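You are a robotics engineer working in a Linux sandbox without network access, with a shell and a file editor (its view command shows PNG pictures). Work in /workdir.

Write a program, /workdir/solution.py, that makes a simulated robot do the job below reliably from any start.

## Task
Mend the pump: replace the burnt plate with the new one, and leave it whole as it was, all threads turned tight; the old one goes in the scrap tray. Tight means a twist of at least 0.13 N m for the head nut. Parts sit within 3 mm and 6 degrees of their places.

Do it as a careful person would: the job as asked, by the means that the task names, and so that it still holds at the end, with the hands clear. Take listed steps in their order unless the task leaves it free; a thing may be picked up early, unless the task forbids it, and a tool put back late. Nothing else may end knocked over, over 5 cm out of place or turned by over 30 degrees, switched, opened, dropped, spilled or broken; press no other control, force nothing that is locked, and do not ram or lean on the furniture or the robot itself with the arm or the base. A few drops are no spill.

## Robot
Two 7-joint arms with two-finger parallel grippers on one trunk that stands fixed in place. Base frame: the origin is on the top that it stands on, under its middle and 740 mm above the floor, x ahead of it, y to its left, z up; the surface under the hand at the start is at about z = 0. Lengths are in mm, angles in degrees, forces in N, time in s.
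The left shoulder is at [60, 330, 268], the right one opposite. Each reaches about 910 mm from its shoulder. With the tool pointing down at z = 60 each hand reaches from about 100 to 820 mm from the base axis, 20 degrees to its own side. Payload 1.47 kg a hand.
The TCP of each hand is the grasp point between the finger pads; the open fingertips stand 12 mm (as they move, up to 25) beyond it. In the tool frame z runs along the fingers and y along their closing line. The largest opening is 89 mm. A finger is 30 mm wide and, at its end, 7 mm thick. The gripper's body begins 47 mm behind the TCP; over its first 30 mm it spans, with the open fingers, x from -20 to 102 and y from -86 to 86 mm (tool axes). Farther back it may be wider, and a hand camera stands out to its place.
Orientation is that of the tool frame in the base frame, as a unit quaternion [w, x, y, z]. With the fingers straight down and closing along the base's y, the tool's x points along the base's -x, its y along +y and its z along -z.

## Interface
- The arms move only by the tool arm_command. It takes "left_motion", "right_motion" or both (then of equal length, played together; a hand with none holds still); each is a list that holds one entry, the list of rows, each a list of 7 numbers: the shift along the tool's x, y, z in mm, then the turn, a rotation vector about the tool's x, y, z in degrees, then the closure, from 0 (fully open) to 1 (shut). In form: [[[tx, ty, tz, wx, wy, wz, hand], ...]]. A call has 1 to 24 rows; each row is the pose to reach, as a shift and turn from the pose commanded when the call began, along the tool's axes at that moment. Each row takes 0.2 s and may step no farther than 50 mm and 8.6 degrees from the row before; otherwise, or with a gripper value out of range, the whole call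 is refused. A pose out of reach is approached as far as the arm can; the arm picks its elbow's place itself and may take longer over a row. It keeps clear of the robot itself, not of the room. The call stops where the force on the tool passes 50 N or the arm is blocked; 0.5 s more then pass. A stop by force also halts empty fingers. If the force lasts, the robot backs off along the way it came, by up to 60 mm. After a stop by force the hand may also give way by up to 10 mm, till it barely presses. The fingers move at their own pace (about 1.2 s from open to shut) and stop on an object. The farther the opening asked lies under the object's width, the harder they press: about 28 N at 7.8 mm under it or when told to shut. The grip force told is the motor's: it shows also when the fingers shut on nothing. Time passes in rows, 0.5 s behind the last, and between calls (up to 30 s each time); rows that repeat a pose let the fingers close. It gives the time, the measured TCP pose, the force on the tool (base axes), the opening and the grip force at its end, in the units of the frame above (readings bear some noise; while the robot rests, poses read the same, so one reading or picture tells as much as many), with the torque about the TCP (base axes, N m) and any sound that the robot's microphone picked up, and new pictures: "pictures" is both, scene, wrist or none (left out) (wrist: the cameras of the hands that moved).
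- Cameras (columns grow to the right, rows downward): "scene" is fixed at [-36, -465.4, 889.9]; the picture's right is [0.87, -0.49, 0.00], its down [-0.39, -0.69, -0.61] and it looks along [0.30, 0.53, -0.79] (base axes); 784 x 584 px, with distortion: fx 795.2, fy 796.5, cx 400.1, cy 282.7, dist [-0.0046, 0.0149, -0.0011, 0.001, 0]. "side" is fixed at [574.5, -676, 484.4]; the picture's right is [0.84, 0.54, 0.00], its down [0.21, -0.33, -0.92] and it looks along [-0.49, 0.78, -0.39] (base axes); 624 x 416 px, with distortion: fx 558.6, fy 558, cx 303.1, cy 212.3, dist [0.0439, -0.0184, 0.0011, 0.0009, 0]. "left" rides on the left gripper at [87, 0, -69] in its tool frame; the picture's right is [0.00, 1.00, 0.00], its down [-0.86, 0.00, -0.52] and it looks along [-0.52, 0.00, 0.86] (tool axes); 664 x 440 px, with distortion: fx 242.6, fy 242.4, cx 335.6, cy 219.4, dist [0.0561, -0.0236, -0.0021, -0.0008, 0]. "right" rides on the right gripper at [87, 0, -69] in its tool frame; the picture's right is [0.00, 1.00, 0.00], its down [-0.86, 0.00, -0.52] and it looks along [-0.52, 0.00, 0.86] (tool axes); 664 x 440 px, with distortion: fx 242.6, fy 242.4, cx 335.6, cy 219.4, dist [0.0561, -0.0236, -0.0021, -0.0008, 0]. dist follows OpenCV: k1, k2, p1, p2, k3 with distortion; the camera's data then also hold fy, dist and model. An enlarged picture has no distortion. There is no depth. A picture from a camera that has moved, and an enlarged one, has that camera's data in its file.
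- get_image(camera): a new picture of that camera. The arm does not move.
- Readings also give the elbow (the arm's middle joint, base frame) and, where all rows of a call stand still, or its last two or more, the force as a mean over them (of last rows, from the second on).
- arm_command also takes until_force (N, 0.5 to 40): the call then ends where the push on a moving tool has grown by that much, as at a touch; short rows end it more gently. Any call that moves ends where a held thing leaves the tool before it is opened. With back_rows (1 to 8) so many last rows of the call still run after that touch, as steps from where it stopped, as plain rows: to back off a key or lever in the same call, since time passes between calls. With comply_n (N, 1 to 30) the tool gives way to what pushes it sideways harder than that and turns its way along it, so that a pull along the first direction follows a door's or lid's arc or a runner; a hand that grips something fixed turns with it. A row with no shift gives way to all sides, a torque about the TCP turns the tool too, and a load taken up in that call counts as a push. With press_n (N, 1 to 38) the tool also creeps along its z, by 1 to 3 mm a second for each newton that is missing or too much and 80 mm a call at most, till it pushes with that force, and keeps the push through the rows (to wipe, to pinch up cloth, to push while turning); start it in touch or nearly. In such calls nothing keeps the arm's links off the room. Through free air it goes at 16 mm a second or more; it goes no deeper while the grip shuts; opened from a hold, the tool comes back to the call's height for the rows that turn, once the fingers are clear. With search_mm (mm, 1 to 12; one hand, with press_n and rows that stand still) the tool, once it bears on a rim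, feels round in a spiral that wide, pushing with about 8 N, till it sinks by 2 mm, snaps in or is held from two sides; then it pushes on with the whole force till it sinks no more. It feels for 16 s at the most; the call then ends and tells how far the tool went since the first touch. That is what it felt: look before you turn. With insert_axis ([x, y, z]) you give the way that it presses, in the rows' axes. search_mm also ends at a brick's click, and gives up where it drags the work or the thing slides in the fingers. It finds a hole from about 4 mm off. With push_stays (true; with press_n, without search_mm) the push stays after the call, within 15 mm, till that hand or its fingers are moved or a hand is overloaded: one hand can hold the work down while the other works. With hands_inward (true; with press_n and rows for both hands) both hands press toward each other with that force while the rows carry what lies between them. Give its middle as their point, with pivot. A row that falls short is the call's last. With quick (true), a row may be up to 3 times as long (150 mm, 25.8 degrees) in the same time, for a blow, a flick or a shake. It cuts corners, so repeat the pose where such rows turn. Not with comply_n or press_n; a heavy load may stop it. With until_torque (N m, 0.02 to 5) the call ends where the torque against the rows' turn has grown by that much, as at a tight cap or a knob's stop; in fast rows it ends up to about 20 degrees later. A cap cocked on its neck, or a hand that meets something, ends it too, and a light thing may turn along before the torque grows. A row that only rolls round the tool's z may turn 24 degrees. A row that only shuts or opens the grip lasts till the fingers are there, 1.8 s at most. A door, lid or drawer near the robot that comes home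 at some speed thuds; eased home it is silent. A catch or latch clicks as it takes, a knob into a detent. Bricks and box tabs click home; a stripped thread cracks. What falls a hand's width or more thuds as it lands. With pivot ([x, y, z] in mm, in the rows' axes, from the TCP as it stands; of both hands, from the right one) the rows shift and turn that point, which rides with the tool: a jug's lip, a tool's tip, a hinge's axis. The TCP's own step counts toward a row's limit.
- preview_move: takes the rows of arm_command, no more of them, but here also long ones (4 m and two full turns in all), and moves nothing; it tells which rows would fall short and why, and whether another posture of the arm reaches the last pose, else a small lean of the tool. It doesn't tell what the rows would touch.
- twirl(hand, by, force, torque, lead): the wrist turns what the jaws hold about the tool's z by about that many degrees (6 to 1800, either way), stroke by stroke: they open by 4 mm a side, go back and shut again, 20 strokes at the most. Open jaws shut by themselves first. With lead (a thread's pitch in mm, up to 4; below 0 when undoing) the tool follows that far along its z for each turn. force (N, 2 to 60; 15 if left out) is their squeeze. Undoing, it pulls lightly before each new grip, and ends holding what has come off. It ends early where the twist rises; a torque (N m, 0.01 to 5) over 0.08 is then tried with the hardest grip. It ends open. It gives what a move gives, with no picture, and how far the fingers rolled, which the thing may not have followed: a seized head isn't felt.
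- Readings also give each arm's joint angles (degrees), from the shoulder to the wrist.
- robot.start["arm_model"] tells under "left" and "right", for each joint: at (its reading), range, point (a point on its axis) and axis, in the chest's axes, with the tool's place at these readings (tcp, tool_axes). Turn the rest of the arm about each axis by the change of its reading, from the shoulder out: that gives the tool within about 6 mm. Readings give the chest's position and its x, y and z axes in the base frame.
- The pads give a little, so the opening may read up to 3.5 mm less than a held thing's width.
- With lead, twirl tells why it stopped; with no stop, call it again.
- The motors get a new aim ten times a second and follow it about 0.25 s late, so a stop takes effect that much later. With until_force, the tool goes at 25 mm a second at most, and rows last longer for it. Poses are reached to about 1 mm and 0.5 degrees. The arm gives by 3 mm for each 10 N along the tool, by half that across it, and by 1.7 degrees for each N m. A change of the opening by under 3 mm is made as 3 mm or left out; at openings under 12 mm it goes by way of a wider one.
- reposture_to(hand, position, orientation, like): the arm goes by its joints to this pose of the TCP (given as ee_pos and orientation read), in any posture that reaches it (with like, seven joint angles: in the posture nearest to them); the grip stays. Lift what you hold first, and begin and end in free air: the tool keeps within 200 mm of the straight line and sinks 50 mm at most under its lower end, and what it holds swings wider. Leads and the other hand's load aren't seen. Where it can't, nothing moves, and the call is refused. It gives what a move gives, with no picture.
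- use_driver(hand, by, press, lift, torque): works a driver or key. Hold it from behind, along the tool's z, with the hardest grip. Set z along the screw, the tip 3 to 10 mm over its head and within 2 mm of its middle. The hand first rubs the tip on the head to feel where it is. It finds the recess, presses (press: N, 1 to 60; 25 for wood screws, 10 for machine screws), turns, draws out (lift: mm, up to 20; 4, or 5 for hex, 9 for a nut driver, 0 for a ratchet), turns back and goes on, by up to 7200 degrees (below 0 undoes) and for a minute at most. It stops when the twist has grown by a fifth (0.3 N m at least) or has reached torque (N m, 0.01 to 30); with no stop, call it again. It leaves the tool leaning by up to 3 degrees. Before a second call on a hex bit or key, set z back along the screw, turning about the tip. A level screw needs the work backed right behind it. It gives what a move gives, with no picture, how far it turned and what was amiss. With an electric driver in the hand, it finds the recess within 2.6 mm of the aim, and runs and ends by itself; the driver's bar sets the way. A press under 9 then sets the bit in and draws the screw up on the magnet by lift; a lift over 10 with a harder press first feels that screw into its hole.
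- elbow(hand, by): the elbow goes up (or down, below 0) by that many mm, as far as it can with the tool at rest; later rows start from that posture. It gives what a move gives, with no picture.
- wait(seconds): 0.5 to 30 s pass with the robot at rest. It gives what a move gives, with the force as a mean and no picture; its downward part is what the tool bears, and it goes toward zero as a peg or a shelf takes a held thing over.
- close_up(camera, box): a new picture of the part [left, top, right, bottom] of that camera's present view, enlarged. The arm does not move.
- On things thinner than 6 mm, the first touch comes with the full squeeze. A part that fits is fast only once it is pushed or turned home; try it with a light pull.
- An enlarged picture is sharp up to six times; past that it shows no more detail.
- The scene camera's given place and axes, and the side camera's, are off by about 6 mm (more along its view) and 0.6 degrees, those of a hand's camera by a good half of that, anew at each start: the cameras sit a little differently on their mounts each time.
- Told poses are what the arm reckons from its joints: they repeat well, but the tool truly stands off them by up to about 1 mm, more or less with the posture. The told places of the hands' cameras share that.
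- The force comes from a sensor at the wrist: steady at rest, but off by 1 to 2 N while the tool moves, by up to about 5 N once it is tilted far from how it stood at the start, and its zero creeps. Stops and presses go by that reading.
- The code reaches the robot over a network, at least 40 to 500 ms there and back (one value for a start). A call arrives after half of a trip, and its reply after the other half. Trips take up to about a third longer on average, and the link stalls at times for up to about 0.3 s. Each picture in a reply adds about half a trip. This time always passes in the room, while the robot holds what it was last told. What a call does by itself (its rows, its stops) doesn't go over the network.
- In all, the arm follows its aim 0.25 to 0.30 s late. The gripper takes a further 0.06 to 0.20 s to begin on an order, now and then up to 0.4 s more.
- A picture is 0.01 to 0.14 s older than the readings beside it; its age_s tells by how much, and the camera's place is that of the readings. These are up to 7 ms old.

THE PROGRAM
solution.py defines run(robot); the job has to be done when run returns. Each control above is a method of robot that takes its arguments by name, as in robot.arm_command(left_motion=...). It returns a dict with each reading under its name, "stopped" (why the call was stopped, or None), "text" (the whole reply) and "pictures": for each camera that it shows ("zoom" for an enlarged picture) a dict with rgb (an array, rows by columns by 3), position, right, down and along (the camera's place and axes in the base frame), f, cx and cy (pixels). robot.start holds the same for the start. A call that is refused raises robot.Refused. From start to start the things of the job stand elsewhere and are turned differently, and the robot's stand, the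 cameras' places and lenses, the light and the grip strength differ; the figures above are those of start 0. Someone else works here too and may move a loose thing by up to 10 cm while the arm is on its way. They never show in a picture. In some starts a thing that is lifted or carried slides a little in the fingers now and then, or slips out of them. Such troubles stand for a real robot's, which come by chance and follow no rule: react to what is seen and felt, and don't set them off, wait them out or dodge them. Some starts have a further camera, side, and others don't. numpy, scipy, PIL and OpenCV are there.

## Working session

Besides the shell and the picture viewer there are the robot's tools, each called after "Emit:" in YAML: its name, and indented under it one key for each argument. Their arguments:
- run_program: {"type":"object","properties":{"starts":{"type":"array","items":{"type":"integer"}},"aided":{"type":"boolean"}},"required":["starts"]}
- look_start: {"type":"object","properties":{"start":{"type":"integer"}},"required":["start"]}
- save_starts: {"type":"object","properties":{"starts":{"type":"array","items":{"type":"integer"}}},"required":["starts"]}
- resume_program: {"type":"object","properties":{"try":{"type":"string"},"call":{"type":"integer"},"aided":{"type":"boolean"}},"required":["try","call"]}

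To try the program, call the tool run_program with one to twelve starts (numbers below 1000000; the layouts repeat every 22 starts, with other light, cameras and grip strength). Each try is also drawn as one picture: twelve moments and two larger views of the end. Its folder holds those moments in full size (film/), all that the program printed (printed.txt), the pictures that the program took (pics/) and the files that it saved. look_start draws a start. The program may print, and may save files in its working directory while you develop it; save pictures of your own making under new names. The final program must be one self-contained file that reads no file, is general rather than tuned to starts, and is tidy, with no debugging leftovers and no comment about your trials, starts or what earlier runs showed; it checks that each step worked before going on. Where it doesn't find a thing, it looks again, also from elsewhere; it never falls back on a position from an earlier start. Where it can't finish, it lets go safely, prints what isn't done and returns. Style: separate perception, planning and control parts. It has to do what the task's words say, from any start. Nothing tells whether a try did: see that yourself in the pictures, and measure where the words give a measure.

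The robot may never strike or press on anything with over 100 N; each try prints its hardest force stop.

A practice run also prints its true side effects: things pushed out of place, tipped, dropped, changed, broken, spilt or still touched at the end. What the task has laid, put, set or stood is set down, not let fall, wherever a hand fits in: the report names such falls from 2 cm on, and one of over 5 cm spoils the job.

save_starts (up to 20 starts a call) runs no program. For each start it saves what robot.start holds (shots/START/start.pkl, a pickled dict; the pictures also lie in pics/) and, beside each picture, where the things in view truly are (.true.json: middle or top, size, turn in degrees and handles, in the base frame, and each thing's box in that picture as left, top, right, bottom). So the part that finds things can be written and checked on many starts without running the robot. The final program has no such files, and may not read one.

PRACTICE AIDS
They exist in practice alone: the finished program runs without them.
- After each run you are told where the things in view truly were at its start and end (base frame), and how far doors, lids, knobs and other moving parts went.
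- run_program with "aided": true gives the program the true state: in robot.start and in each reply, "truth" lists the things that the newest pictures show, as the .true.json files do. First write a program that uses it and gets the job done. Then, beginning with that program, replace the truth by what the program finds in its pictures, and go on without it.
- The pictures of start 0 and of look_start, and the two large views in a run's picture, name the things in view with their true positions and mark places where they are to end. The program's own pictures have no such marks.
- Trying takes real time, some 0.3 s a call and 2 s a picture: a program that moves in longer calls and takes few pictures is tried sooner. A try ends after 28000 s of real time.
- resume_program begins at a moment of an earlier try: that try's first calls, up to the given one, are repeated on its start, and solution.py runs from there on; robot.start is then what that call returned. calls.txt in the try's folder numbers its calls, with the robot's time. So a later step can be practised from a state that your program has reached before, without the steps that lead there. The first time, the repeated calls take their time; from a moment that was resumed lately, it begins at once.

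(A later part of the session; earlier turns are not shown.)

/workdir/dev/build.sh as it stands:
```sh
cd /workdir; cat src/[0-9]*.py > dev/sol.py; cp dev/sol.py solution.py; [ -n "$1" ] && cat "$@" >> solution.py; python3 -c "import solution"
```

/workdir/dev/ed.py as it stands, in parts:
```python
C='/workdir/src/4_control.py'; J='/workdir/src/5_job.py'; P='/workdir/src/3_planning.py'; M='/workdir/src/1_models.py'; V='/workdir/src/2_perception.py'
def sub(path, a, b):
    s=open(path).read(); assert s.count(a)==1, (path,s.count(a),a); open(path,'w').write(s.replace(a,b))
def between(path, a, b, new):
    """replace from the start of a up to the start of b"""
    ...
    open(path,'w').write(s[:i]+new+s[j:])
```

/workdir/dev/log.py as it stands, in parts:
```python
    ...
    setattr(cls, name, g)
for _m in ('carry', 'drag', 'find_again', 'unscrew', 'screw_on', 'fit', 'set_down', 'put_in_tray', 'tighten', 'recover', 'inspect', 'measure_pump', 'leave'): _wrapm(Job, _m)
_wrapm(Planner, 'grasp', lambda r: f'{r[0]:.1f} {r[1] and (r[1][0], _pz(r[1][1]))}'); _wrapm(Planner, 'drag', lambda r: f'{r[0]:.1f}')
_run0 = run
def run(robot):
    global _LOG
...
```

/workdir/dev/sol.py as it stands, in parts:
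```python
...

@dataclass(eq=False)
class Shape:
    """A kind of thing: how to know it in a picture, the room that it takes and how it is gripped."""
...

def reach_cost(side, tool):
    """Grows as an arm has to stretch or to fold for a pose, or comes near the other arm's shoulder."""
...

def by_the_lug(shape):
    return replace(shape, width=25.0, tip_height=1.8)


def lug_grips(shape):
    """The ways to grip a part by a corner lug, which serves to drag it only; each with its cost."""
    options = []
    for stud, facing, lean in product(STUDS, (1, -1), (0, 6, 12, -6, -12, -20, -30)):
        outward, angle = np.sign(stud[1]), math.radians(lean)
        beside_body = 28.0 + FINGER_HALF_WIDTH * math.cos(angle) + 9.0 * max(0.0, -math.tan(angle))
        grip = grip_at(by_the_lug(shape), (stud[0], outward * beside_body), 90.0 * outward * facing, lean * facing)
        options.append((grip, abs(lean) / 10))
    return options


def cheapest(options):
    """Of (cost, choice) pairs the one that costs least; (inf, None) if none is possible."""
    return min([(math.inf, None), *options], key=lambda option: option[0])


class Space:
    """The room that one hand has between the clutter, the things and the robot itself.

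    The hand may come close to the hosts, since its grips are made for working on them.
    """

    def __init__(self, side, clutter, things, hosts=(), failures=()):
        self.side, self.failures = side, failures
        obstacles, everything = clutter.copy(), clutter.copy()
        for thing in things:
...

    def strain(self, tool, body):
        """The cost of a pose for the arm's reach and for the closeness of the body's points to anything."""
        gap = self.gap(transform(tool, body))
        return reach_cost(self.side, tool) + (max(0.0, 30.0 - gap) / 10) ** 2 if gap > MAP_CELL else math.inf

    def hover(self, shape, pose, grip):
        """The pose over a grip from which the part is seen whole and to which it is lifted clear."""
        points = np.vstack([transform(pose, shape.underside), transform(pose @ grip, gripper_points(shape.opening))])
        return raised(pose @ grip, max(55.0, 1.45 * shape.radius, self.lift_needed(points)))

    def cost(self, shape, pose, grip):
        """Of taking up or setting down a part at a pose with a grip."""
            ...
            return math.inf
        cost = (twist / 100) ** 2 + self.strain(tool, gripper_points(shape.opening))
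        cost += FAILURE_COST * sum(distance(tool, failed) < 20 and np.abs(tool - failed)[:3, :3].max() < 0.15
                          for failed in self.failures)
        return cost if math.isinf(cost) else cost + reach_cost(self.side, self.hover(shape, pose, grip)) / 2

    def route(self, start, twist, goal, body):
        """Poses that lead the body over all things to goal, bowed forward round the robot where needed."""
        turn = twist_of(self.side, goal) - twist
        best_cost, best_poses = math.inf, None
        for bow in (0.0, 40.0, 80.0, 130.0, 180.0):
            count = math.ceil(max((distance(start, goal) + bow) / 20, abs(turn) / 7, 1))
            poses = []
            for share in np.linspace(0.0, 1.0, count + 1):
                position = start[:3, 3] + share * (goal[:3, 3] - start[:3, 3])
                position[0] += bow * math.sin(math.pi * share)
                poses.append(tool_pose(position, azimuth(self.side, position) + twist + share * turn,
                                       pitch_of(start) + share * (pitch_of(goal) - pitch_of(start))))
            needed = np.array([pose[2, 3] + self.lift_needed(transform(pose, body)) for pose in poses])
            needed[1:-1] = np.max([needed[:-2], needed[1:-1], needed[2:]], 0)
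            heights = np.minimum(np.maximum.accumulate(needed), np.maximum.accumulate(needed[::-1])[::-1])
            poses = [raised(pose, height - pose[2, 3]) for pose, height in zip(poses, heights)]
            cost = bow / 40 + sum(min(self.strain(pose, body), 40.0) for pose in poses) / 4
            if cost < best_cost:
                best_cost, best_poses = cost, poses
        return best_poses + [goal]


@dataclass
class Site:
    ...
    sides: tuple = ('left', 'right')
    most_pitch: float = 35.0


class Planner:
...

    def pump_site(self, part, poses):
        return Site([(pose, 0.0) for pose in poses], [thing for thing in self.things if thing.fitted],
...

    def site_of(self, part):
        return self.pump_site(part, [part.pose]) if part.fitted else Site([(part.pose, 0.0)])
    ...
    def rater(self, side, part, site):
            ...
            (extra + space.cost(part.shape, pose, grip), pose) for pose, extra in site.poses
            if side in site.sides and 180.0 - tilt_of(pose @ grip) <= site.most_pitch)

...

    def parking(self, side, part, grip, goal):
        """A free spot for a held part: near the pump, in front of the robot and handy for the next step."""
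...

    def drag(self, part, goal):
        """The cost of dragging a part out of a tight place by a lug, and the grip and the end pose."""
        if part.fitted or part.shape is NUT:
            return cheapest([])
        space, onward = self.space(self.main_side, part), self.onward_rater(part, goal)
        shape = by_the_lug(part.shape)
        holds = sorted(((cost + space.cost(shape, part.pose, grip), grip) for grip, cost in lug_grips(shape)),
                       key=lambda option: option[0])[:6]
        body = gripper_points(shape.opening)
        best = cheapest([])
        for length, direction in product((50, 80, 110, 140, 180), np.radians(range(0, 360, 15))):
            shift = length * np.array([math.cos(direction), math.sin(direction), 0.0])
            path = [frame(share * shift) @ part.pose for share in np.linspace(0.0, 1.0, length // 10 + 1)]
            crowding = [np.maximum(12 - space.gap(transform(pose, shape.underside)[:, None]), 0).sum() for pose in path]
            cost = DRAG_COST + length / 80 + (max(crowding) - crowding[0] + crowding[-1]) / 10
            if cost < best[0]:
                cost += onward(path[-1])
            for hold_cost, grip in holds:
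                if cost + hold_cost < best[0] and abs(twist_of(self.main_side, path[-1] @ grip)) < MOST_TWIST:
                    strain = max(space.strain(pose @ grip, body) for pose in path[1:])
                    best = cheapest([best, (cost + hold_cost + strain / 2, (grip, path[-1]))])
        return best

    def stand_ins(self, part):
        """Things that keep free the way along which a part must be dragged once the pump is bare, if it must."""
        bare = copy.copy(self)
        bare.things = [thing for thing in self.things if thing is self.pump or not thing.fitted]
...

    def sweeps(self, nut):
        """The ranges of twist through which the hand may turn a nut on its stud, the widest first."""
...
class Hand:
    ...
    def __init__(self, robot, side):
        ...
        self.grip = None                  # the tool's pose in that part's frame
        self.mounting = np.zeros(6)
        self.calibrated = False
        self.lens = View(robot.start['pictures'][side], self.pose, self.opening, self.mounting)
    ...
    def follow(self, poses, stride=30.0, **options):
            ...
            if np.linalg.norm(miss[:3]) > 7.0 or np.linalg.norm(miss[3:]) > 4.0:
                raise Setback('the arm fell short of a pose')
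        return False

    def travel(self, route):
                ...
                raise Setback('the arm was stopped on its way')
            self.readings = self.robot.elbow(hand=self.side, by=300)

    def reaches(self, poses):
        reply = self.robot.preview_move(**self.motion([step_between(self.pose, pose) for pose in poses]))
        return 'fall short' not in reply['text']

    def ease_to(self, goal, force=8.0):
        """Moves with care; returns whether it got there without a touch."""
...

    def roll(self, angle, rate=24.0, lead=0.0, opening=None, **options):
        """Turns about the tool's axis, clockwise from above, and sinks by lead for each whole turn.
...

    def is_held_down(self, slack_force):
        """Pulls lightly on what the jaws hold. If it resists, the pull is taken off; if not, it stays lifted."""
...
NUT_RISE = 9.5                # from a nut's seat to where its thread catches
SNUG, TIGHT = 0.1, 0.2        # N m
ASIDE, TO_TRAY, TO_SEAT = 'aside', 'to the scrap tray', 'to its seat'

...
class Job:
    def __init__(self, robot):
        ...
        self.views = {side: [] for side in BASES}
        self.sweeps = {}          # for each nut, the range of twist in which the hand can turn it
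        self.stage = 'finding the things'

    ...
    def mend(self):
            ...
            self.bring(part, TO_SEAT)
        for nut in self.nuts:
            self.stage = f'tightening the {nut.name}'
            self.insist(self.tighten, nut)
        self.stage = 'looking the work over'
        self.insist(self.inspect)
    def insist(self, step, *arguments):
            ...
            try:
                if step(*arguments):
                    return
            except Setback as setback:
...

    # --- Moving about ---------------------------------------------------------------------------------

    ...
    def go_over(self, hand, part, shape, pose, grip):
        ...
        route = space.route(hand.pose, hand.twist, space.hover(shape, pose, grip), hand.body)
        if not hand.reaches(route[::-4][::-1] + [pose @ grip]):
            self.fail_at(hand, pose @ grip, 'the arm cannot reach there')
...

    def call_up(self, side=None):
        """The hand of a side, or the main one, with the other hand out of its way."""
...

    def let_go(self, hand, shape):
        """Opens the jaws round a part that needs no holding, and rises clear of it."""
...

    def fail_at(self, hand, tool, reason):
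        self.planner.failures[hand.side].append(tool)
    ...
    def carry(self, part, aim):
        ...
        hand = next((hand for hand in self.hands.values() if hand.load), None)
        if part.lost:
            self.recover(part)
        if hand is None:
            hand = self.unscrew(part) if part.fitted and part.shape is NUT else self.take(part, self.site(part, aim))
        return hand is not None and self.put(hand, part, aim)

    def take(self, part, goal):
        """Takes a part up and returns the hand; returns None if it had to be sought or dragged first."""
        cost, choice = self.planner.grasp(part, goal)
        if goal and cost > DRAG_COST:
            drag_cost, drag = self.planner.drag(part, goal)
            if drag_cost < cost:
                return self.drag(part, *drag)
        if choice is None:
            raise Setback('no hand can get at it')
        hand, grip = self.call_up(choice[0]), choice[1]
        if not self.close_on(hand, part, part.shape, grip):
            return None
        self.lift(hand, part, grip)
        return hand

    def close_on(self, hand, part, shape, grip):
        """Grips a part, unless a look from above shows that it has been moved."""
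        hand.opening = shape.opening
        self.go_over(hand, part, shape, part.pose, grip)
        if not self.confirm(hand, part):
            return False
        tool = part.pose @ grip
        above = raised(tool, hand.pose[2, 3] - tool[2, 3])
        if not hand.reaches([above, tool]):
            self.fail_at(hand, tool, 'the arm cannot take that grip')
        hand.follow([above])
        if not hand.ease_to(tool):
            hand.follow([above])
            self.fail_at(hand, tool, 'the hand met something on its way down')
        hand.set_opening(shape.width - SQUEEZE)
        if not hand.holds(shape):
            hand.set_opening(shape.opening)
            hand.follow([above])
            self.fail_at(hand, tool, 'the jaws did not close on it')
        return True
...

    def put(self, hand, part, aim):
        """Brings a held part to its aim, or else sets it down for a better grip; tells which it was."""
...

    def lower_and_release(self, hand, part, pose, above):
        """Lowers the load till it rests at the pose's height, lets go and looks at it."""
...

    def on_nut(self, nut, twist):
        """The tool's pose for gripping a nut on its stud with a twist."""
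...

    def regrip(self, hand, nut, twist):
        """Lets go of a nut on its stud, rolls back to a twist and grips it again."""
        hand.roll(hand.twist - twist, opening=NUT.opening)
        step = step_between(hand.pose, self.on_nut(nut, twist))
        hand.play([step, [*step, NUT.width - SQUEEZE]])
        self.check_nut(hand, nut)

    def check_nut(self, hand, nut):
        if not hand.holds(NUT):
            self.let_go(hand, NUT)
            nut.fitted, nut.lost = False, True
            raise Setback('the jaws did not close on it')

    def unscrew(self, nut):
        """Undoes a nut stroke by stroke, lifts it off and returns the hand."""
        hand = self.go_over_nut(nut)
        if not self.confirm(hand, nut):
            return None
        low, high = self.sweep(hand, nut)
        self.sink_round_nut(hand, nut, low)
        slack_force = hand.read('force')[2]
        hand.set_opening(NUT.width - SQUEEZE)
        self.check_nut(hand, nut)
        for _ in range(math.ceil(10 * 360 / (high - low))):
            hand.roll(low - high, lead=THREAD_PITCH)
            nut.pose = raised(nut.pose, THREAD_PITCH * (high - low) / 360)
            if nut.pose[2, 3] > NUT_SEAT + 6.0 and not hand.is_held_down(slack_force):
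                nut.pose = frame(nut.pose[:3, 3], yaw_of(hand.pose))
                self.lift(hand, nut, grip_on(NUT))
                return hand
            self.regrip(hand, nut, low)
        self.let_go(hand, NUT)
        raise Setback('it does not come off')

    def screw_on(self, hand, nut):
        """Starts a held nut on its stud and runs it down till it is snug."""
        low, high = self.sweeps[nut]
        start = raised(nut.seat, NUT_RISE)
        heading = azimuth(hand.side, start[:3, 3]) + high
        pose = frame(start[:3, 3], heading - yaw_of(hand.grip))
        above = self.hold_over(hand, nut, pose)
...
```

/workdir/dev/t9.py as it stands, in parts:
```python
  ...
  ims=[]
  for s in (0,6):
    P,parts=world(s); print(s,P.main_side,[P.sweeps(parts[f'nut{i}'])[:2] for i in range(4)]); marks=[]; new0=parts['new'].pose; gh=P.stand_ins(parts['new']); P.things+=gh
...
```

```bash
cd /workdir; cp -r src src_v015; cd dev; cat > p1.py <<'E'
from ed import *
# ---- planning
between(P,'def by_the_lug(shape):','def cheapest(options):','''def by_the_lug(shape):
    """A shape as it is for shut fingertips that are set on top of a corner lug."""
    return replace(shape, width=0.0, tip_height=shape.blocks[1][2])


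def lug_presses(shape):
    """The ways to set the fingertips, with their lowest edge, on a lug; each with its cost."""
    return [(frame((*stud, 0.0), heading) @ grip_at(shape, (-14.0 * np.sign(pitch), 0.0), 0.0, pitch), abs(pitch) / 20)
            for stud, heading, pitch in product(STUDS, range(0, 360, 20), (0, 12, 20, 30, -12, -20))]


def ways(side, start, end):
    """Tracks between two points as functions of the share gone: bowed forward, or round the arm's base."""
    def bowed(bow):
        return lambda share: start + share * (end - start) + [bow * math.sin(math.pi * share), 0.0, 0.0]

    def circling(bow):
        first, last = (np.array([OUTWARD[side] * azimuth(side, point), math.dist(point[:2], BASES[side]), point[2]])
                       for point in (start, end))

        def track(share):
            angle, radius, height = first + share * (last - first)
            return np.r_[around_base(side, angle, radius + bow * math.sin(math.pi * share)), height]
        return track

    return [bowed(bow) for bow in (0.0, 40.0, 80.0, 130.0)] + [circling(bow) for bow in (0.0, -100.0, 60.0)]


''')
between(P,'''    def strain(self, tool, body):''','''    def hover(self''','''    def strain(self, tool, body):
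        """The cost of a pose for the arm's reach and for the closeness of the body's points to anything."""
        gap = self.gap(transform(tool, body))
        return reach_cost(self.side, tool) + (max(0.0, 30.0 - gap) / 10) ** 2 if gap > MAP_CELL else math.inf

    def mishaps(self, tool):
        """The cost of the tries that have gone wrong at about this pose."""
        return FAILURE_COST * sum(distance(tool, failed) < 20 and np.abs(tool - failed)[:3, :3].max() < 0.15
                                  for failed in self.failures)

''')
between(P,'''        cost = (twist / 100) ** 2 + self.strain''','''        return cost if math.isinf(cost)''','''        cost = (twist / 100) ** 2 + self.strain(tool, gripper_points(shape.opening)) + self.mishaps(tool)
''')
between(P,'''    def route(self, start''','''@dataclass
class Site''','''    def route(self, start, twist, goal, body):
        """Poses that lead the body over all things and round the robot to goal."""
        turn = twist_of(self.side, goal) - twist
        options = []
        for track in ways(self.side, start[:3, 3], goal[:3, 3]):
            outline = np.array([track(share) for share in np.linspace(0.0, 1.0, 21)])
            if np.abs(np.diff([azimuth(self.side, point) for point in outline])).max() > 90.0:
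                continue
            length = np.linalg.norm(np.diff(outline[:, :2], axis=0), axis=1).sum()
            poses = [tool_pose(track(share), azimuth(self.side, track(share)) + twist + share * turn,
                               pitch_of(start) + share * (pitch_of(goal) - pitch_of(start)))
                     for share in np.linspace(0.0, 1.0, math.ceil(max(length / 20, abs(turn) / 7, 1)) + 1)]
            needed = np.array([pose[2, 3] + self.lift_needed(transform(pose, body)) for pose in poses])
            needed[1:-1] = np.max([needed[:-2], needed[1:-1], needed[2:]], 0)
            heights = np.minimum(np.maximum.accumulate(needed), np.maximum.accumulate(needed[::-1])[::-1])
            poses = [raised(pose, height - pose[2, 3]) for pose, height in zip(poses, heights)]
            strain = sum(min(self.strain(pose, body), 40.0) for pose in poses)
            options.append((length / 60 + heights.max() / 100 + strain / 4, poses))
        return cheapest(options)[1] + [goal]


''')
sub(P,'''    most_pitch: float = 35.0
''','''    pitches: tuple = (-35.0, 35.0)
''')
between(P,'''    def pump_site(self, part, poses):''','''    def site_of(self''','''    def nut_grip(self, nut):
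        """The grip for turning a nut on its stud. Near its own base the arm has room only if the hand leans out."""
        return grip_on(NUT, pitch=12.0 * (math.dist(nut.seat[:2, 3], BASES[self.main_side]) < 190.0))

    def on_nut(self, nut, twist):
        """The tool's pose for gripping a nut on its stud with a twist."""
        position = nut.pose[:3, 3] if nut.fitted else nut.seat[:3, 3]
        return frame(position, azimuth(self.main_side, position) + twist) @ self.nut_grip(nut)

    def pump_site(self, part, poses):
        pitch, play = (pitch_of(self.nut_grip(part)), 3.0) if part.shape is NUT else (0.0, 13.0)
        return Site([(pose, 0.0) for pose in poses], [thing for thing in self.things if thing.fitted],
                    (self.main_side,), (pitch - play, pitch + play))

''')
sub(P,'''180.0 - tilt_of(pose @ grip) <= site.most_pitch)''','''site.pitches[0] <= pitch_of(grip) <= site.pitches[1])''')
between(P,'''    def parking(self, side''','''        options = []
        for yaw in range(0, 360, 30):
            gaps''','''    def crossing_costs(self, part, spots):
        """For each spot, what it costs that a large part would be carried over another between there and the pump."""
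        costs = np.zeros(len(spots))
        here = spots[:, :2] - self.pump.pose[:2, 3]
        for thing in self.things:
            if thing is not part and not thing.fitted and not (thing.shape is NUT and part.shape is NUT):
                there = thing.pose[:2, 3] - self.pump.pose[:2, 3]
                aside = np.abs(here @ [there[1], -there[0]]) / np.maximum(np.linalg.norm(here, axis=1), math.hypot(*there))
                costs += (here @ there > 0) * np.maximum(110.0 - aside, 0.0) / 40
        return costs

    def parking(self, side, part, grip, goal):
        """A free spot for a held part: near the pump, in front of the robot and handy for the next step."""
        space, onward = self.space(side, part), self.onward_rater(part, goal)
        spots = lattice((-300, 300), (-420, 420), (0, 0), 15.0) + self.pump.pose[:3, 3]
        costs = np.abs(np.linalg.norm(spots - self.pump.pose[:3, 3], axis=1) - 180.0) / 70
        costs += np.maximum(160 - spots[:, 0], 0) / 30 + self.crossing_costs(part, spots)
''')
between(P,'''    def drag(self, part, goal):''','''    def stand_ins''','''    def drag(self, part, goal):
        """The cost of dragging a part out of a tight place by a lug, and the press on it and the end pose."""
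        if part.fitted or part.shape is NUT:
            return cheapest([])
        space, onward = self.space(self.main_side, part), self.onward_rater(part, goal)
        shape = by_the_lug(part.shape)
        body = gripper_points(shape.opening)
        presses = sorted(((cost + space.cost(shape, part.pose, press), press) for press, cost in lug_presses(shape)),
                         key=lambda option: option[0])[:30]
        drags = []
        for length, direction in product((50, 80, 110, 140, 180), np.radians(range(0, 360, 15))):
            shift = length * np.array([math.cos(direction), math.sin(direction), 0.0])
            path = [frame(share * shift) @ part.pose for share in np.linspace(0.0, 1.0, length // 10 + 1)]
            crowding = [np.maximum(12 - space.gap(transform(pose, shape.underside)[:, None]), 0).sum() for pose in path]
            cost = DRAG_COST + length / 80 + (max(crowding) - crowding[0] + crowding[-1]) / 10 + onward(path[-1])
            drags.append((cost, shift / length, path))
        best = cheapest([])
        for (cost, direction, path), (press_cost, press) in product(sorted(drags, key=lambda drag: drag[0]), presses):
            trailing = 1.0 - direction @ (part.pose[:3, :3] @ press[:3, 3]) / np.linalg.norm(press[:2, 3])
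            cost += press_cost + trailing
            if cost < best[0] and abs(twist_of(self.main_side, path[-1] @ press)) < MOST_TWIST:
                strain = max(space.strain(pose @ press, body) for pose in path[1:])
                best = cheapest([best, (cost + strain / 2, (press, path[-1]))])
        return best

''')
between(P,'''    def sweeps(self, nut):''',None,'''    def sweep(self, nut):
        """The range of twist through which the hand is to turn a nut on its stud."""
        space = self.space(self.main_side, nut, self.pump_site(nut, []).hosts)
        most = 60 if pitch_of(self.nut_grip(nut)) else 120
        tools = {twist: self.on_nut(nut, twist) for twist in range(-most, most + 1, 10)}
        costs = {twist: min(space.strain(tool, gripper_points(NUT.opening)), 1000.0) + space.mishaps(tool)
                 for twist, tool in tools.items()}
        return cheapest((max(costs[twist] for twist in range(low, low + span + 1, 10))
                         + abs(low + span / 2) / 50 - span / 30, (low, low + span))
                        for span in (240, 180, 120, 60) for low in range(-most, most + 1 - span, 10))[1]
''')
# ---- control
sub(C,'''        self.mounting = np.zeros(6)
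''','''        self.stuck_at = None              # a pose that the arm has just failed to reach
        self.mounting = np.zeros(6)
''')
sub(C,'''                raise Setback('the arm fell short of a pose')
''','''                self.stuck_at = last
                raise Setback('the arm fell short of a pose')
''')
sub(C,'''            self.readings = self.robot.elbow(hand=self.side, by=300)

    def reaches(self, poses):
        reply = self.robot.preview_move(**self.motion([step_between(self.pose, pose) for pose in poses]))
        return 'fall short' not in reply['text']
''','''            self.raise_elbow()

    def raise_elbow(self):
        self.readings = self.robot.elbow(hand=self.side, by=300)

    def check_reach(self, poses):
        reply = self.robot.preview_move(**self.motion([step_between(self.pose, pose) for pose in poses]))
        if 'fall short' in reply['text']:
            self.stuck_at = poses[-1]
            raise Setback('the arm cannot reach there')
''')
between(C,'''    def roll(self, angle''','''    def is_held_down''','''    def turn(self, grip, angle, rate=24.0, lead=0.0, opening=None, **options):
        """Turns about the upright axis of the part that a grip is on, clockwise from above.

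        It sinks by lead for each whole turn; an opening is set first. Returns whether the turn was stopped.
        """
        rate = rate if np.allclose(grip[:3, 2], (0.0, 0.0, -1.0)) else min(rate, 8.0)
        angles = np.linspace(0.0, angle, max(1, math.ceil(abs(angle) / rate)) + 1)[1:]
        steps = [step_between(grip, frame((0.0, 0.0, -lead * turned / 360), -turned) @ grip) for turned in angles]
        goal = self.twist - angle
        stopped = self.play([[0, 0, 0, 0, 0, 0, opening]] * bool(opening) + steps, **options)
        if not stopped and abs(self.twist - goal) > 5.0:
            self.stuck_at = self.pose
        return stopped

''')
# ---- job
sub(J,'''SNUG, TIGHT = 0.1, 0.2        # N m
''','''SNUG, TIGHT, FULL_TORQUE = 0.1, 0.16, 0.2     # N m
''')
sub(J,'''        self.sweeps = {}          # for each nut, the range of twist in which the hand can turn it
''','')
sub(J,'''        for nut in self.nuts:
            self.stage = f'tightening the {nut.name}'
            self.insist(self.tighten, nut)
''','')
between(J,'''            try:
                if step(*arguments):''','''    # --- Moving about''','''            try:
                self.free_hands()
                if step(*arguments):
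                    return
            except Setback as setback:
                print(f'While {self.stage}: {setback}.')
        raise Setback('it did not work after several tries')

    def free_hands(self):
        """Clears up after a setback: notes a lost load, lets go of what is not carried, and eases a stuck arm."""
        for hand in self.hands.values():
            if hand.load and not hand.holds(hand.load.shape):
                hand.load.pose = frame((*hand.load_pose[:2, 3], 0.0), yaw_of(hand.load_pose))
                hand.load.lost, hand.load = True, None
            elif not hand.load and hand.read('width') > hand.opening + 5.0:
                hand.set_opening(min(hand.read('width') + 11.0, FULL_OPENING))
            if hand.stuck_at is not None:
                self.planner.failures[hand.side].append(hand.stuck_at)
                hand.stuck_at = None
                self.go(hand, easy_pose(hand.side, hand.pose))

    def leave(self):
        """Sets down what is still held, and takes the hands out of the way."""
        self.stage = 'taking the hands clear'
        for hand in self.hands.values():
            if hand.load:
                self.bring(hand.load, ASIDE)
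        self.insist(self.rest_both)

''')
between(J,'''        if not hand.reaches(route[::-4]''','''    def call_up''','''        hand.check_reach(route[::-4][::-1] + [pose @ grip])
        hand.travel(route)

    def rest(self, hand):
        if distance(hand.pose, rest_pose(hand.side)) > 20.0:
            self.go(hand, rest_pose(hand.side))

    def rest_both(self):
        for hand in self.hands.values():
            self.rest(hand)
        return True

''')
between(J,'''    def let_go(self''','''    def fail_at''','')
sub(P,'''def reach_cost(side, tool):''','''def easy_pose(side, tool):
    """A pose not far from a tool's at which the arm is neither folded nor stretched."""
    angle = np.clip(OUTWARD[side] * azimuth(side, tool[:3, 3]), -60.0, REST_ANGLE)
    return twisted(side, (*around_base(side, angle, 300.0), max(tool[2, 3], 260.0)), 0.0)


def reach_cost(side, tool):''')
between(J,'''        if part.lost:
            self.recover(part)''','''    def put(self, hand''','''        if part.lost:
            self.recover(part)
        if hand is None and aim == ASIDE and not part.fitted:
            return True
        if hand is None:
            hand = self.unscrew(part) if part.fitted and part.shape is NUT else self.take(part, self.site(part, aim))
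        return hand is not None and self.put(hand, part, aim)

    def take(self, part, goal):
        """Takes a part up and returns the hand; returns None if it had to be sought or dragged first."""
        cost, choice = self.planner.grasp(part, goal)
        if goal and cost > DRAG_COST:
            drag_cost, drag = self.planner.drag(part, goal)
            if drag_cost < cost:
                return self.drag(part, *drag)
        if choice is None:
            raise Setback('no hand can get at it')
        hand, grip = self.call_up(choice[0]), choice[1]
        if not self.line_up(hand, part, part.shape, grip):
            return None
        above, tool = hand.pose, part.pose @ grip
        if not hand.ease_to(tool):
            hand.follow([above])
            self.fail_at(hand, tool, 'the hand met something on its way down')
        hand.set_opening(part.shape.width - SQUEEZE)
        if not hand.holds(part.shape):
            hand.set_opening(part.shape.opening)
            hand.follow([above])
            self.fail_at(hand, tool, 'the jaws did not close on it')
        self.lift(hand, part, grip)
        return hand

    def line_up(self, hand, part, shape, grip):
        """Brings the hand straight over a grip, unless a look from there shows that the part has been moved."""
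        hand.opening = shape.opening
        self.go_over(hand, part, shape, part.pose, grip)
        if not self.confirm(hand, part):
            return False
        hand.line_up(part.pose @ grip)
        return True

    def lift(self, hand, part, grip):
        start = hand.pose
        height = self.planner.space(hand.side, part).hover(part.shape, part.pose, grip)[2, 3]
        above = raised(start, height - start[2, 3])
        if not hand.ease_to(above, 18.0) and hand.holds(part.shape):
            hand.creep_to(start)
            hand.set_opening(part.shape.opening)
            hand.follow([above])
            self.fail_at(hand, start, 'it did not come up freely')
        hand.load, hand.grip, part.fitted = part, grip, False
        hand.raise_elbow()

    def drag(self, part, press, end):
        """Slides a part over the top with the fingertips pressed on a lug, and sees where it has got to."""
        hand = self.call_up()
        if not self.line_up(hand, part, by_the_lug(part.shape), press):
            return
        above, tool, shift = hand.pose, part.pose @ press, frame(end[:3, 3] - part.pose[:3, 3])
        if hand.ease_to(raised(tool, 5.0)):
            hand.creep_to(raised(tool, -4.0))
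        if hand.pose[2, 3] > tool[2, 3] + 18.0:
            hand.follow([above])
            self.fail_at(hand, tool, 'the hand met something on its way down')
        start = hand.pose
        hand.follow([shift @ start], 8.0, press_n=10.0)
        part.pose = frame((*(hand.pose - start)[:2, 3], 0.0)) @ part.pose
        hand.follow([raised(hand.pose, above[2, 3] - hand.pose[2, 3])])
        self.confirm(hand, part)

''')
sub(C,'''    def ease_to(self''','''    def line_up(self, goal):
        """Moves level to straight over a goal, provided that the arm can go on down to it."""
        above = raised(goal, self.pose[2, 3] - goal[2, 3])
        self.check_reach([above, goal])
        self.follow([above])

    def ease_to(self''')
between(J,'''        above = raised(tool, hand.pose[2, 3] - tool[2, 3])
        if not hand.reaches([above, tool]):
            self.fail_at(hand, tool, 'the arm cannot reach that place')''','''    def lower_and_release''','''        hand.line_up(tool)
        return hand.pose

''')
between(J,'''    def on_nut(self, nut, twist):''','''def run(robot):''','''    def regrip(self, hand, nut, twist):
        """Lets go of a nut on its stud, turns back to a twist and grips it again."""
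        if hand.stuck_at is None:
            hand.turn(self.planner.nut_grip(nut), hand.twist - twist, opening=NUT.opening)
        if hand.stuck_at is not None:
            raise Setback('the arm cannot turn so far')
        step = step_between(hand.pose, self.planner.on_nut(nut, twist))
        hand.play([step, [*step, NUT.width - SQUEEZE]])
        self.check_nut(hand, nut)

    def check_nut(self, hand, nut):
        if not hand.holds(NUT):
            hand.set_opening(NUT.opening)
            nut.fitted, nut.lost = False, True
            raise Setback('the jaws did not close on it')

    def unscrew(self, nut):
        """Undoes a nut stroke by stroke, lifts it off and returns the hand."""
        hand, grip = self.call_up(), self.planner.nut_grip(nut)
        low, high = self.planner.sweep(nut)
        hand.opening = NUT.opening
        self.go(hand, raised(self.planner.on_nut(nut, (low + high) / 2), 55.0))
        if not self.confirm(hand, nut):
            return None
        hand.turn(grip, hand.twist - low)
        tool = self.planner.on_nut(nut, low)
        hand.follow([raised(tool, 25.0)])
        if not hand.ease_to(tool):
            self.fail_at(hand, tool, 'the hand met something on its way down')
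        slack_force = hand.read('force')[2]
        hand.set_opening(NUT.width - SQUEEZE)
        self.check_nut(hand, nut)
        for _ in range(math.ceil(10 * 360 / (high - low))):
            hand.turn(grip, low - high, lead=THREAD_PITCH)
            nut.pose = raised(nut.pose, THREAD_PITCH * (hand.twist - low) / 360)
            if nut.pose[2, 3] > NUT_SEAT + 6.0 and not hand.is_held_down(slack_force):
                nut.pose = frame(nut.pose[:3, 3], yaw_of(hand.pose))
                self.lift(hand, nut, grip)
                return hand
            self.regrip(hand, nut, low)
        raise Setback('it does not come off')

    def screw_on(self, hand, nut):
        """Starts a held nut on its stud, runs it down and tightens it."""
        low, high = self.planner.sweep(nut)
        start = raised(nut.seat, NUT_RISE)
        heading = azimuth(hand.side, start[:3, 3]) + high
        pose = frame(start[:3, 3], heading - yaw_of(hand.grip))
        above = self.hold_over(hand, nut, pose)
        for shift in [(0.0, 0.0), *FEELING_STEPS]:
            tool = frame((*shift, 0.0)) @ pose @ hand.grip
            hand.ease_to(raised(tool, 6.0))
            slack_force = hand.read('force')[2]
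            hand.creep_to(raised(tool, -4.0))
            hand.turn(hand.grip, min(high - low, 120), 8.0, THREAD_PITCH, until_torque=SNUG)
            if hand.is_held_down(slack_force):
                break
            hand.follow([raised(hand.pose, 8.0)])
            hand.turn(hand.grip, hand.twist - high)
        else:
            hand.follow([above])
            self.fail_at(hand, tool, 'its thread did not catch')
        self.release(hand, frame(start[:3, 3], yaw_of(hand.pose)))
        nut.pose, nut.fitted = raised(nut.pose, -THREAD_PITCH * (high - hand.twist) / 360), True
        self.run_down(hand, nut, low, high)
        hand.set_opening(NUT.opening)
        hand.follow([raised(hand.pose, 45.0)])
        hand.raise_elbow()
        return True

    def run_down(self, hand, nut, low, high):
        """With open jaws round a nut on its stud: turns it on, stroke by stroke, till it is tight on its seat."""
        grip, slack_torque = self.planner.nut_grip(nut), hand.read('torque')[2]
        stops = 0
        for _ in range(math.ceil(10 * 360 / (high - low))):
            flats = yaw_of(nut.pose) - azimuth(hand.side, nut.pose[:3, 3])
            self.regrip(hand, nut, high + 10 - (high + 10 - flats) % 60)
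            stopped = False
            while not stopped and hand.stuck_at is None and hand.twist > low + 6:
                before, near_seat = hand.twist, nut.pose[2, 3] < NUT_SEAT + 2.5
                stopped = hand.turn(grip, min(before - low, 120 if near_seat else 240), 5.0 if near_seat else 24.0,
                                    THREAD_PITCH, until_torque=SNUG)
                height = max(NUT_SEAT, nut.pose[2, 3] - THREAD_PITCH * (before - hand.twist) / 360)
                nut.pose = frame((*nut.pose[:2, 3], height), yaw_of(hand.pose))
            if stopped and near_seat and self.tighten(hand, nut, slack_torque):
                return
            stops += stopped
            if stops == 4:
                break
        raise Setback('it does not get tight on its seat')

    def tighten(self, hand, nut, slack_torque):
        """Turns a snug nut on in small steps, reading the torque at rest; tells whether it is tight."""
        grip = self.planner.nut_grip(nut)
        readings, torque = [0.0, 0.0], 0.0
        while torque < FULL_TORQUE and len(readings) < 14:
            hand.play([step_between(grip, frame(yaw=-1.5) @ grip)] * 3)
            readings.append(hand.read('torque')[2] - slack_torque)
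            torque = max(torque, np.mean(readings[-3:]))
        if torque >= TIGHT:
            print(f'The {nut.name} is tight at {torque:.2f} N m.')
        elif hand.read('width') < NUT.width + 0.8:
            nut.pose = frame(nut.pose[:3, 3], yaw_of(hand.pose))
        return torque >= TIGHT


''')
E
python3 p1.py; cd ..; sed -i "s/, 'tighten', 'recover'/, 'recover', 'tighten'/" dev/log.py; sh dev/build.sh dev/log.py; grep -n "reaches\|let_go\|\.roll(\|sweeps\|tilt_of" src/*.py; sed -i 's/\[P.sweeps(parts\[f.nut{i}.\])\[:2\]/[P.sweep(parts[f"nut{i}"])/; s/for s in (0,6)/for s in map(int,sys.argv[1:])/' dev/t9.py; echo "  cv2.imwrite('/tmp/m.png',np.vstack(ims))" >> dev/t9.py; ls -d runs/007*; cd dev; python3 t9.py 0 6 21 | cut -c1-170
```

```text
src/1_models.py:58:def tilt_of(pose):
src/4_control.py:35:        pose[:3, :3] = Rotation.from_quat(np.roll(self.read('orientation'), -1)).as_matrix()
runs/007_start0
runs/007_start1
runs/007_start10
runs/007_start11
runs/007_start14
runs/007_start18
runs/007_start2
runs/007_start21
runs/007_start3
runs/007_start5
runs/007_start6
runs/007_start7
0 right [(-120, 120), (-120, 120), (-120, 120), (-120, 120)]
  nut: pick r at [167. -23. 155.] tw 19 pitch -0 c=0.0 -> r at [ 365. -160.   30.] tw -29 pitch -0 done 0.2s
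  nut: pick r at [ 233. -117.  155.] tw -21 pitch -0 c=0.0 -> r at [305.  50.  30.] tw 33 pitch -0 done 0.2s
  nut: pick r at [233. -23. 155.] tw 29 pitch -0 c=0.1 -> r at [335. -85.  30.] tw 48 pitch -0 done 0.2s
  nut: pick r at [ 167. -117.  155.] tw 27 pitch -0 c=0.1 -> r at [290. 110.  30.] tw 28 pitch -0 done 0.2s
  shroud: pick r at [200. -70. 153.] tw 28 pitch -0 c=0.1 -> r at [140. 110.  31.] tw 10 pitch -0 done 0.5s
  head: pick r at [200. -70. 119.] tw 28 pitch -0 c=0.1 -> r at [ 440. -265.   29.] tw 50 pitch -0 done 0.4s
  burnt: pick r at [200. -71. 107.] tw 28 pitch -12 c=0.1 -> r at [220. 268.  31.] tw 1 pitch -12 done 0.6s
  new: DRAG 18.7>6.3 r at [ 232. -212.   37.] tw -30 pitch 12 by [106.25 -28.47] 0.3s
  new: pick r at [ 290. -249.   24.] tw 26 pitch -0 c=0.1 -> r at [200. -70. 104.] tw 28 pitch -0 done 0.2s
  head: pick r at [ 440. -265.   29.] tw 50 pitch -0 c=0.3 -> r at [200. -70. 119.] tw 28 pitch -0 done 0.2s
  shroud: pick r at [140. 110.  31.] tw 10 pitch -0 c=0.0 -> r at [200. -70. 153.] tw 28 pitch -0 done 0.2s
  nut: pick r at [ 365. -160.   30.] tw -29 pitch -0 c=0.1 -> r at [167. -23. 155.] tw -11 pitch -0 done 0.2s
6 right [(-120, 120), (-120, 120), (-120, 120), (-120, 120)]
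  nut: pick r at [167. -22. 155.] tw 19 pitch -0 c=0.0 -> r at [ 335. -189.   30.] tw 3 pitch -0 done 0.1s
  nut: pick r at [ 233. -116.  155.] tw -21 pitch -0 c=0.0 -> r at [320.  66.  30.] tw 3 pitch -0 done 0.1s
  nut: pick r at [233. -22. 155.] tw 29 pitch -0 c=0.1 -> r at [ 275. -234.   30.] tw 6 pitch -0 done 0.1s
  nut: pick r at [ 167. -116.  155.] tw 26 pitch -0 c=0.1 -> r at [365.   6.  30.] tw 12 pitch -0 done 0.1s
  shroud: pick r at [200. -69. 153.] tw 28 pitch -0 c=0.1 -> r at [245. 126.  31.] tw -8 pitch -0 done 0.5s
  head: pick r at [200. -69. 119.] tw 28 pitch -0 c=0.1 -> r at [380. -99.  29.] tw 84 pitch -0 done 0.4s
  burnt: pick r at [200. -69. 104.] tw 28 pitch -0 c=0.1 -> r at [ 91. 141.  28.] tw -7 pitch -0 done 0.6s
  new: DRAG 24.9>20.2 r at [  43. -182.   39.] tw 130 pitch -20 by [-25.   43.3] 0.4s
   (new drag 13.3 vs 7.9 )
  new: pick r at [  75. -152.   27.] tw -138 pitch -12 c=4.8 -> r at [200. -70. 107.] tw 28 pitch -12 done 0.4s
  head: pick r at [380. -99.  29.] tw 84 pitch -0 c=1.0 -> r at [200. -69. 119.] tw 28 pitch -0 done 0.2s
  shroud: pick r at [245. 126.  31.] tw -8 pitch -0 c=0.0 -> r at [200. -69. 153.] tw 28 pitch -0 done 0.2s
  nut: pick r at [ 335. -189.   30.] tw 3 pitch -0 c=0.0 -> r at [167. -22. 155.] tw -11 pitch -0 done 0.2s
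21 right [(-60, 60), (-60, 60), (-120, 120), (-60, 60)]
  nut: pick r at [ 169. -172.  157.] tw -25 pitch 12 c=0.1 -> r at [ 277. -385.   32.] tw 14 pitch 12 done 0.2s
  nut: pick r at [ 235. -266.  157.] tw 10 pitch 12 c=0.0 -> r at [321. -84.  32.] tw 17 pitch 12 done 0.2s
  nut: pick r at [ 233. -173.  155.] tw -12 pitch -0 c=0.0 -> r at [ 335. -340.   30.] tw -28 pitch -0 done 0.2s
  nut: pick r at [ 169. -266.  157.] tw -0 pitch 12 c=0.0 -> r at [ 217. -415.   32.] tw 28 pitch 12 done 0.2s
  shroud: pick r at [ 200. -220.  153.] tw 52 pitch -0 c=0.3 -> r at [ 335. -220.   31.] tw 68 pitch -0 done 0.4s
  head: pick r at [ 200. -220.  119.] tw 52 pitch -0 c=1.1 -> r at [185. -55.  29.] tw -65 pitch -0 done 0.4s
  burnt: pick r at [ 200. -220.  104.] tw 52 pitch -0 c=2.1 -> r at [251. 125.  28.] tw 43 pitch -0 done 1.2s
   (new drag 16.4 vs 15.3 )
  new: pick r at [  84. -184.   27.] tw 147 pitch -12 c=9.4 -> r at [ 200. -213.  107.] tw -130 pitch -12 done 0.5s
  head: pick r at [185. -55.  29.] tw -65 pitch -0 c=0.7 -> r at [ 200. -220.  119.] tw 52 pitch -0 done 0.2s
  shroud: pick r at [ 335. -220.   31.] tw 68 pitch -0 c=0.7 -> r at [ 200. -220.  153.] tw 52 pitch -0 done 0.2s
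  nut: pick r at [ 277. -385.   32.] tw 14 pitch 12 c=0.2 -> r at [ 168. -172.  157.] tw 5 pitch 12 done 0.2s
```

```bash
cd /workdir/dev; cat > t13.py <<'E'
from t9 import *
ims=[]
for s in map(int,sys.argv[1:]):
    P,parts=world(s); part=parts['new']; P.things=[t for t in P.things if t is P.pump or not t.fitted]; goal=P.seat_site(part)
    print(s,'grasp',P.grasp(part,goal)[0],'drag',P.drag(part,goal)[0], pz(part.pose))
    space,onward=P.space('right',part),P.onward_rater(part,goal); shape=by_the_lug(part.shape); body=gripper_points(0.0)
    pr=sorted(((c+space.cost(shape,part.pose,p),p) for p,c in lug_presses(shape)),key=lambda o:o[0])[:30]
    for c,p in pr[:8]: print('  press',round(c,1),gd('right',part.pose@p))
    rows=[]
    for length,d in product((50,80,110,140,180,220),range(0,360,15)):
        shift=length*np.array([math.cos(math.radians(d)),math.sin(math.radians(d)),0]); path=[frame(k*shift)@part.pose for k in np.linspace(0,1,length//10+1)]
        cr=[np.maximum(12-space.gap(transform(q,shape.underside)[:,None]),0).sum() for q in path]
        best=min((c+max(space.strain(q@p,body) for q in path[1:])/2,i) for i,(c,p) in enumerate(pr))
        rows.append(((max(cr)-cr[0]+cr[-1])/10+onward(path[-1])+best[0],length,d,round(cr[0]),round(max(cr)),round(cr[-1]),round(onward(path[-1]),1),round(best[0],1),gd('right',part.pose@pr[best[1]][1])))
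    for r in sorted(rows)[:8]: print('  ',round(r[0],1),r[1:])
    ims.append(show(P)[60:330,200:620])
cv2.imwrite('/tmp/m.png',cv2.resize(np.hstack(ims),None,fx=1.5,fy=1.5))
E
python3 t13.py 6 21 18
```

```text
6 grasp 24.898888 drag 20.23229965736057 [ 101. -196.    0.  127.    0.]
  press 1.2 r at [  44. -183.   39.] tw -29 pitch 20
  press 1.6 r at [  46. -180.   39.] tw -28 pitch 30
  press 2.2 r at [ 154. -213.   39.] tw -64 pitch 30
  press 2.3 r at [ 101. -139.   39.] tw 89 pitch 30
  press 2.8 r at [  48. -179.   39.] tw 52 pitch 30
  press 2.8 r at [  51. -181.   39.] tw 54 pitch 20
  press 3.9 r at [ 154. -214.   39.] tw -44 pitch 30
  press 4.0 r at [  43. -182.   39.] tw 130 pitch -20
   12.7 (220, 330, 0, 61, 0, 1.5, np.float32(5.1), 'r at [ 154. -214.   39.] tw -44 pitch 30')
   14.1 (180, 330, 0, 61, 0, 3.8, np.float32(4.2), 'r at [ 154. -213.   39.] tw -64 pitch 30')
   15.3 (50, 120, 0, 1, 0, np.float32(10.2), np.float32(4.9), 'r at [  43. -182.   39.] tw 130 pitch -20')
   20.3 (110, 150, 0, 11, 11, np.float32(8.3), np.float32(9.8), 'r at [ 150. -214.   39.] tw 135 pitch -20')
   28.6 (220, 345, 0, 259, 0, 0.6, np.float32(2.2), 'r at [ 154. -213.   39.] tw -64 pitch 30')
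   28.7 (180, 345, 0, 259, 0, 0.6, np.float32(2.2), 'r at [ 154. -213.   39.] tw -64 pitch 30')
   32.2 (140, 150, 0, 82, 82, np.float32(6.1), np.float32(9.8), 'r at [ 150. -214.   39.] tw 135 pitch -20')
   33.3 (140, 345, 0, 259, 20, 3.2, np.float32(2.2), 'r at [ 154. -213.   39.] tw -64 pitch 30')
21 grasp 15.31096 drag 12.806030395879333 [  79. -189.    0.   48.    0.]
  press 1.3 r at [  83. -140.   37.] tw -15 pitch 12
  press 1.3 r at [  84. -137.   39.] tw -15 pitch 20
  press 1.5 r at [  85. -133.   39.] tw -15 pitch 30
  press 1.5 r at [  80. -139.   37.] tw -36 pitch 12
  press 1.7 r at [  22. -203.   39.] tw -39 pitch 30
  press 1.9 r at [  82. -136.   39.] tw -35 pitch 20
  press 2.0 r at [  22. -203.   39.] tw -59 pitch 30
  press 2.3 r at [  91. -133.   39.] tw 87 pitch 20
   7.9 (50, 150, 64, 64, 0, np.float32(5.8), np.float32(2.1), 'r at [  22. -203.   39.] tw -59 pitch 30')
   8.6 (50, 135, 64, 64, 0, np.float32(6.4), np.float32(2.2), 'r at [  22. -203.   39.] tw -59 pitch 30')
   8.9 (50, 105, 64, 64, 0, np.float32(6.5), np.float32(2.4), 'r at [  22. -203.   39.] tw -59 pitch 30')
   8.9 (50, 165, 64, 64, 0, 6.8, 2.1, 'r at [  22. -203.   39.] tw -59 pitch 30')
   9.3 (50, 120, 64, 64, 0, np.float32(6.8), np.float32(2.5), 'r at [  22. -203.   39.] tw -59 pitch 30')
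   9.9 (80, 165, 64, 64, 0, 6.0, np.float32(3.8), 'r at [  22. -203.   39.] tw -59 pitch 30')
   21.9 (220, 75, 64, 147, 64, 2.3, np.float32(4.9), 'r at [  85. -133.   39.] tw -35 pitch 30')
   25.2 (180, 75, 64, 147, 53, np.float32(6.7), np.float32(4.9), 'r at [  85. -133.   39.] tw -35 pitch 30')
18 grasp 21.85757 drag 8.63131640739393 [ 113. -213.    0. -176.    0.]
  press 1.5 r at [ 161. -243.   39.] tw -17 pitch 30
  press 1.6 r at [  61. -188.   39.] tw -25 pitch 20
  press 1.6 r at [  63. -185.   39.] tw -25 pitch 30
  press 1.6 r at [ 161. -243.   39.] tw -37 pitch 30
  press 1.8 r at [  65. -184.   39.] tw 56 pitch 30
  press 1.8 r at [ 161. -242.   39.] tw -57 pitch 30
  press 1.9 r at [  63. -189.   39.] tw -5 pitch 20
  press 2.5 r at [ 157. -245.   39.] tw -17 pitch 20
   2.3 (180, 345, 9, 11, 0, 0.1, np.float32(2.0), 'r at [ 161. -243.   39.] tw -37 pitch 30')
   2.9 (180, 0, 9, 10, 0, np.float32(0.3), np.float32(2.5), 'r at [ 161. -242.   39.] tw -57 pitch 30')
   3.4 (140, 345, 9, 11, 0, np.float32(1.7), 1.5, 'r at [ 161. -243.   39.] tw -17 pitch 30')
   3.7 (220, 345, 9, 11, 0, 0.1, np.float32(3.4), 'r at [ 161. -243.   39.] tw -37 pitch 30')
   5.4 (220, 0, 9, 10, 0, 0.1, 5.1, 'r at [ 161. -242.   39.] tw -77 pitch 30')
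   6.3 (140, 330, 9, 21, 0, 3.5, 1.5, 'r at [ 161. -243.   39.] tw -17 pitch 30')
   7.3 (110, 345, 9, 11, 0, np.float32(5.6), 1.5, 'r at [ 161. -243.   39.] tw -17 pitch 30')
   7.7 (180, 330, 9, 21, 0, np.float32(3.8), np.float32(2.7), 'r at [ 161. -243.   39.] tw -17 pitch 30')
```

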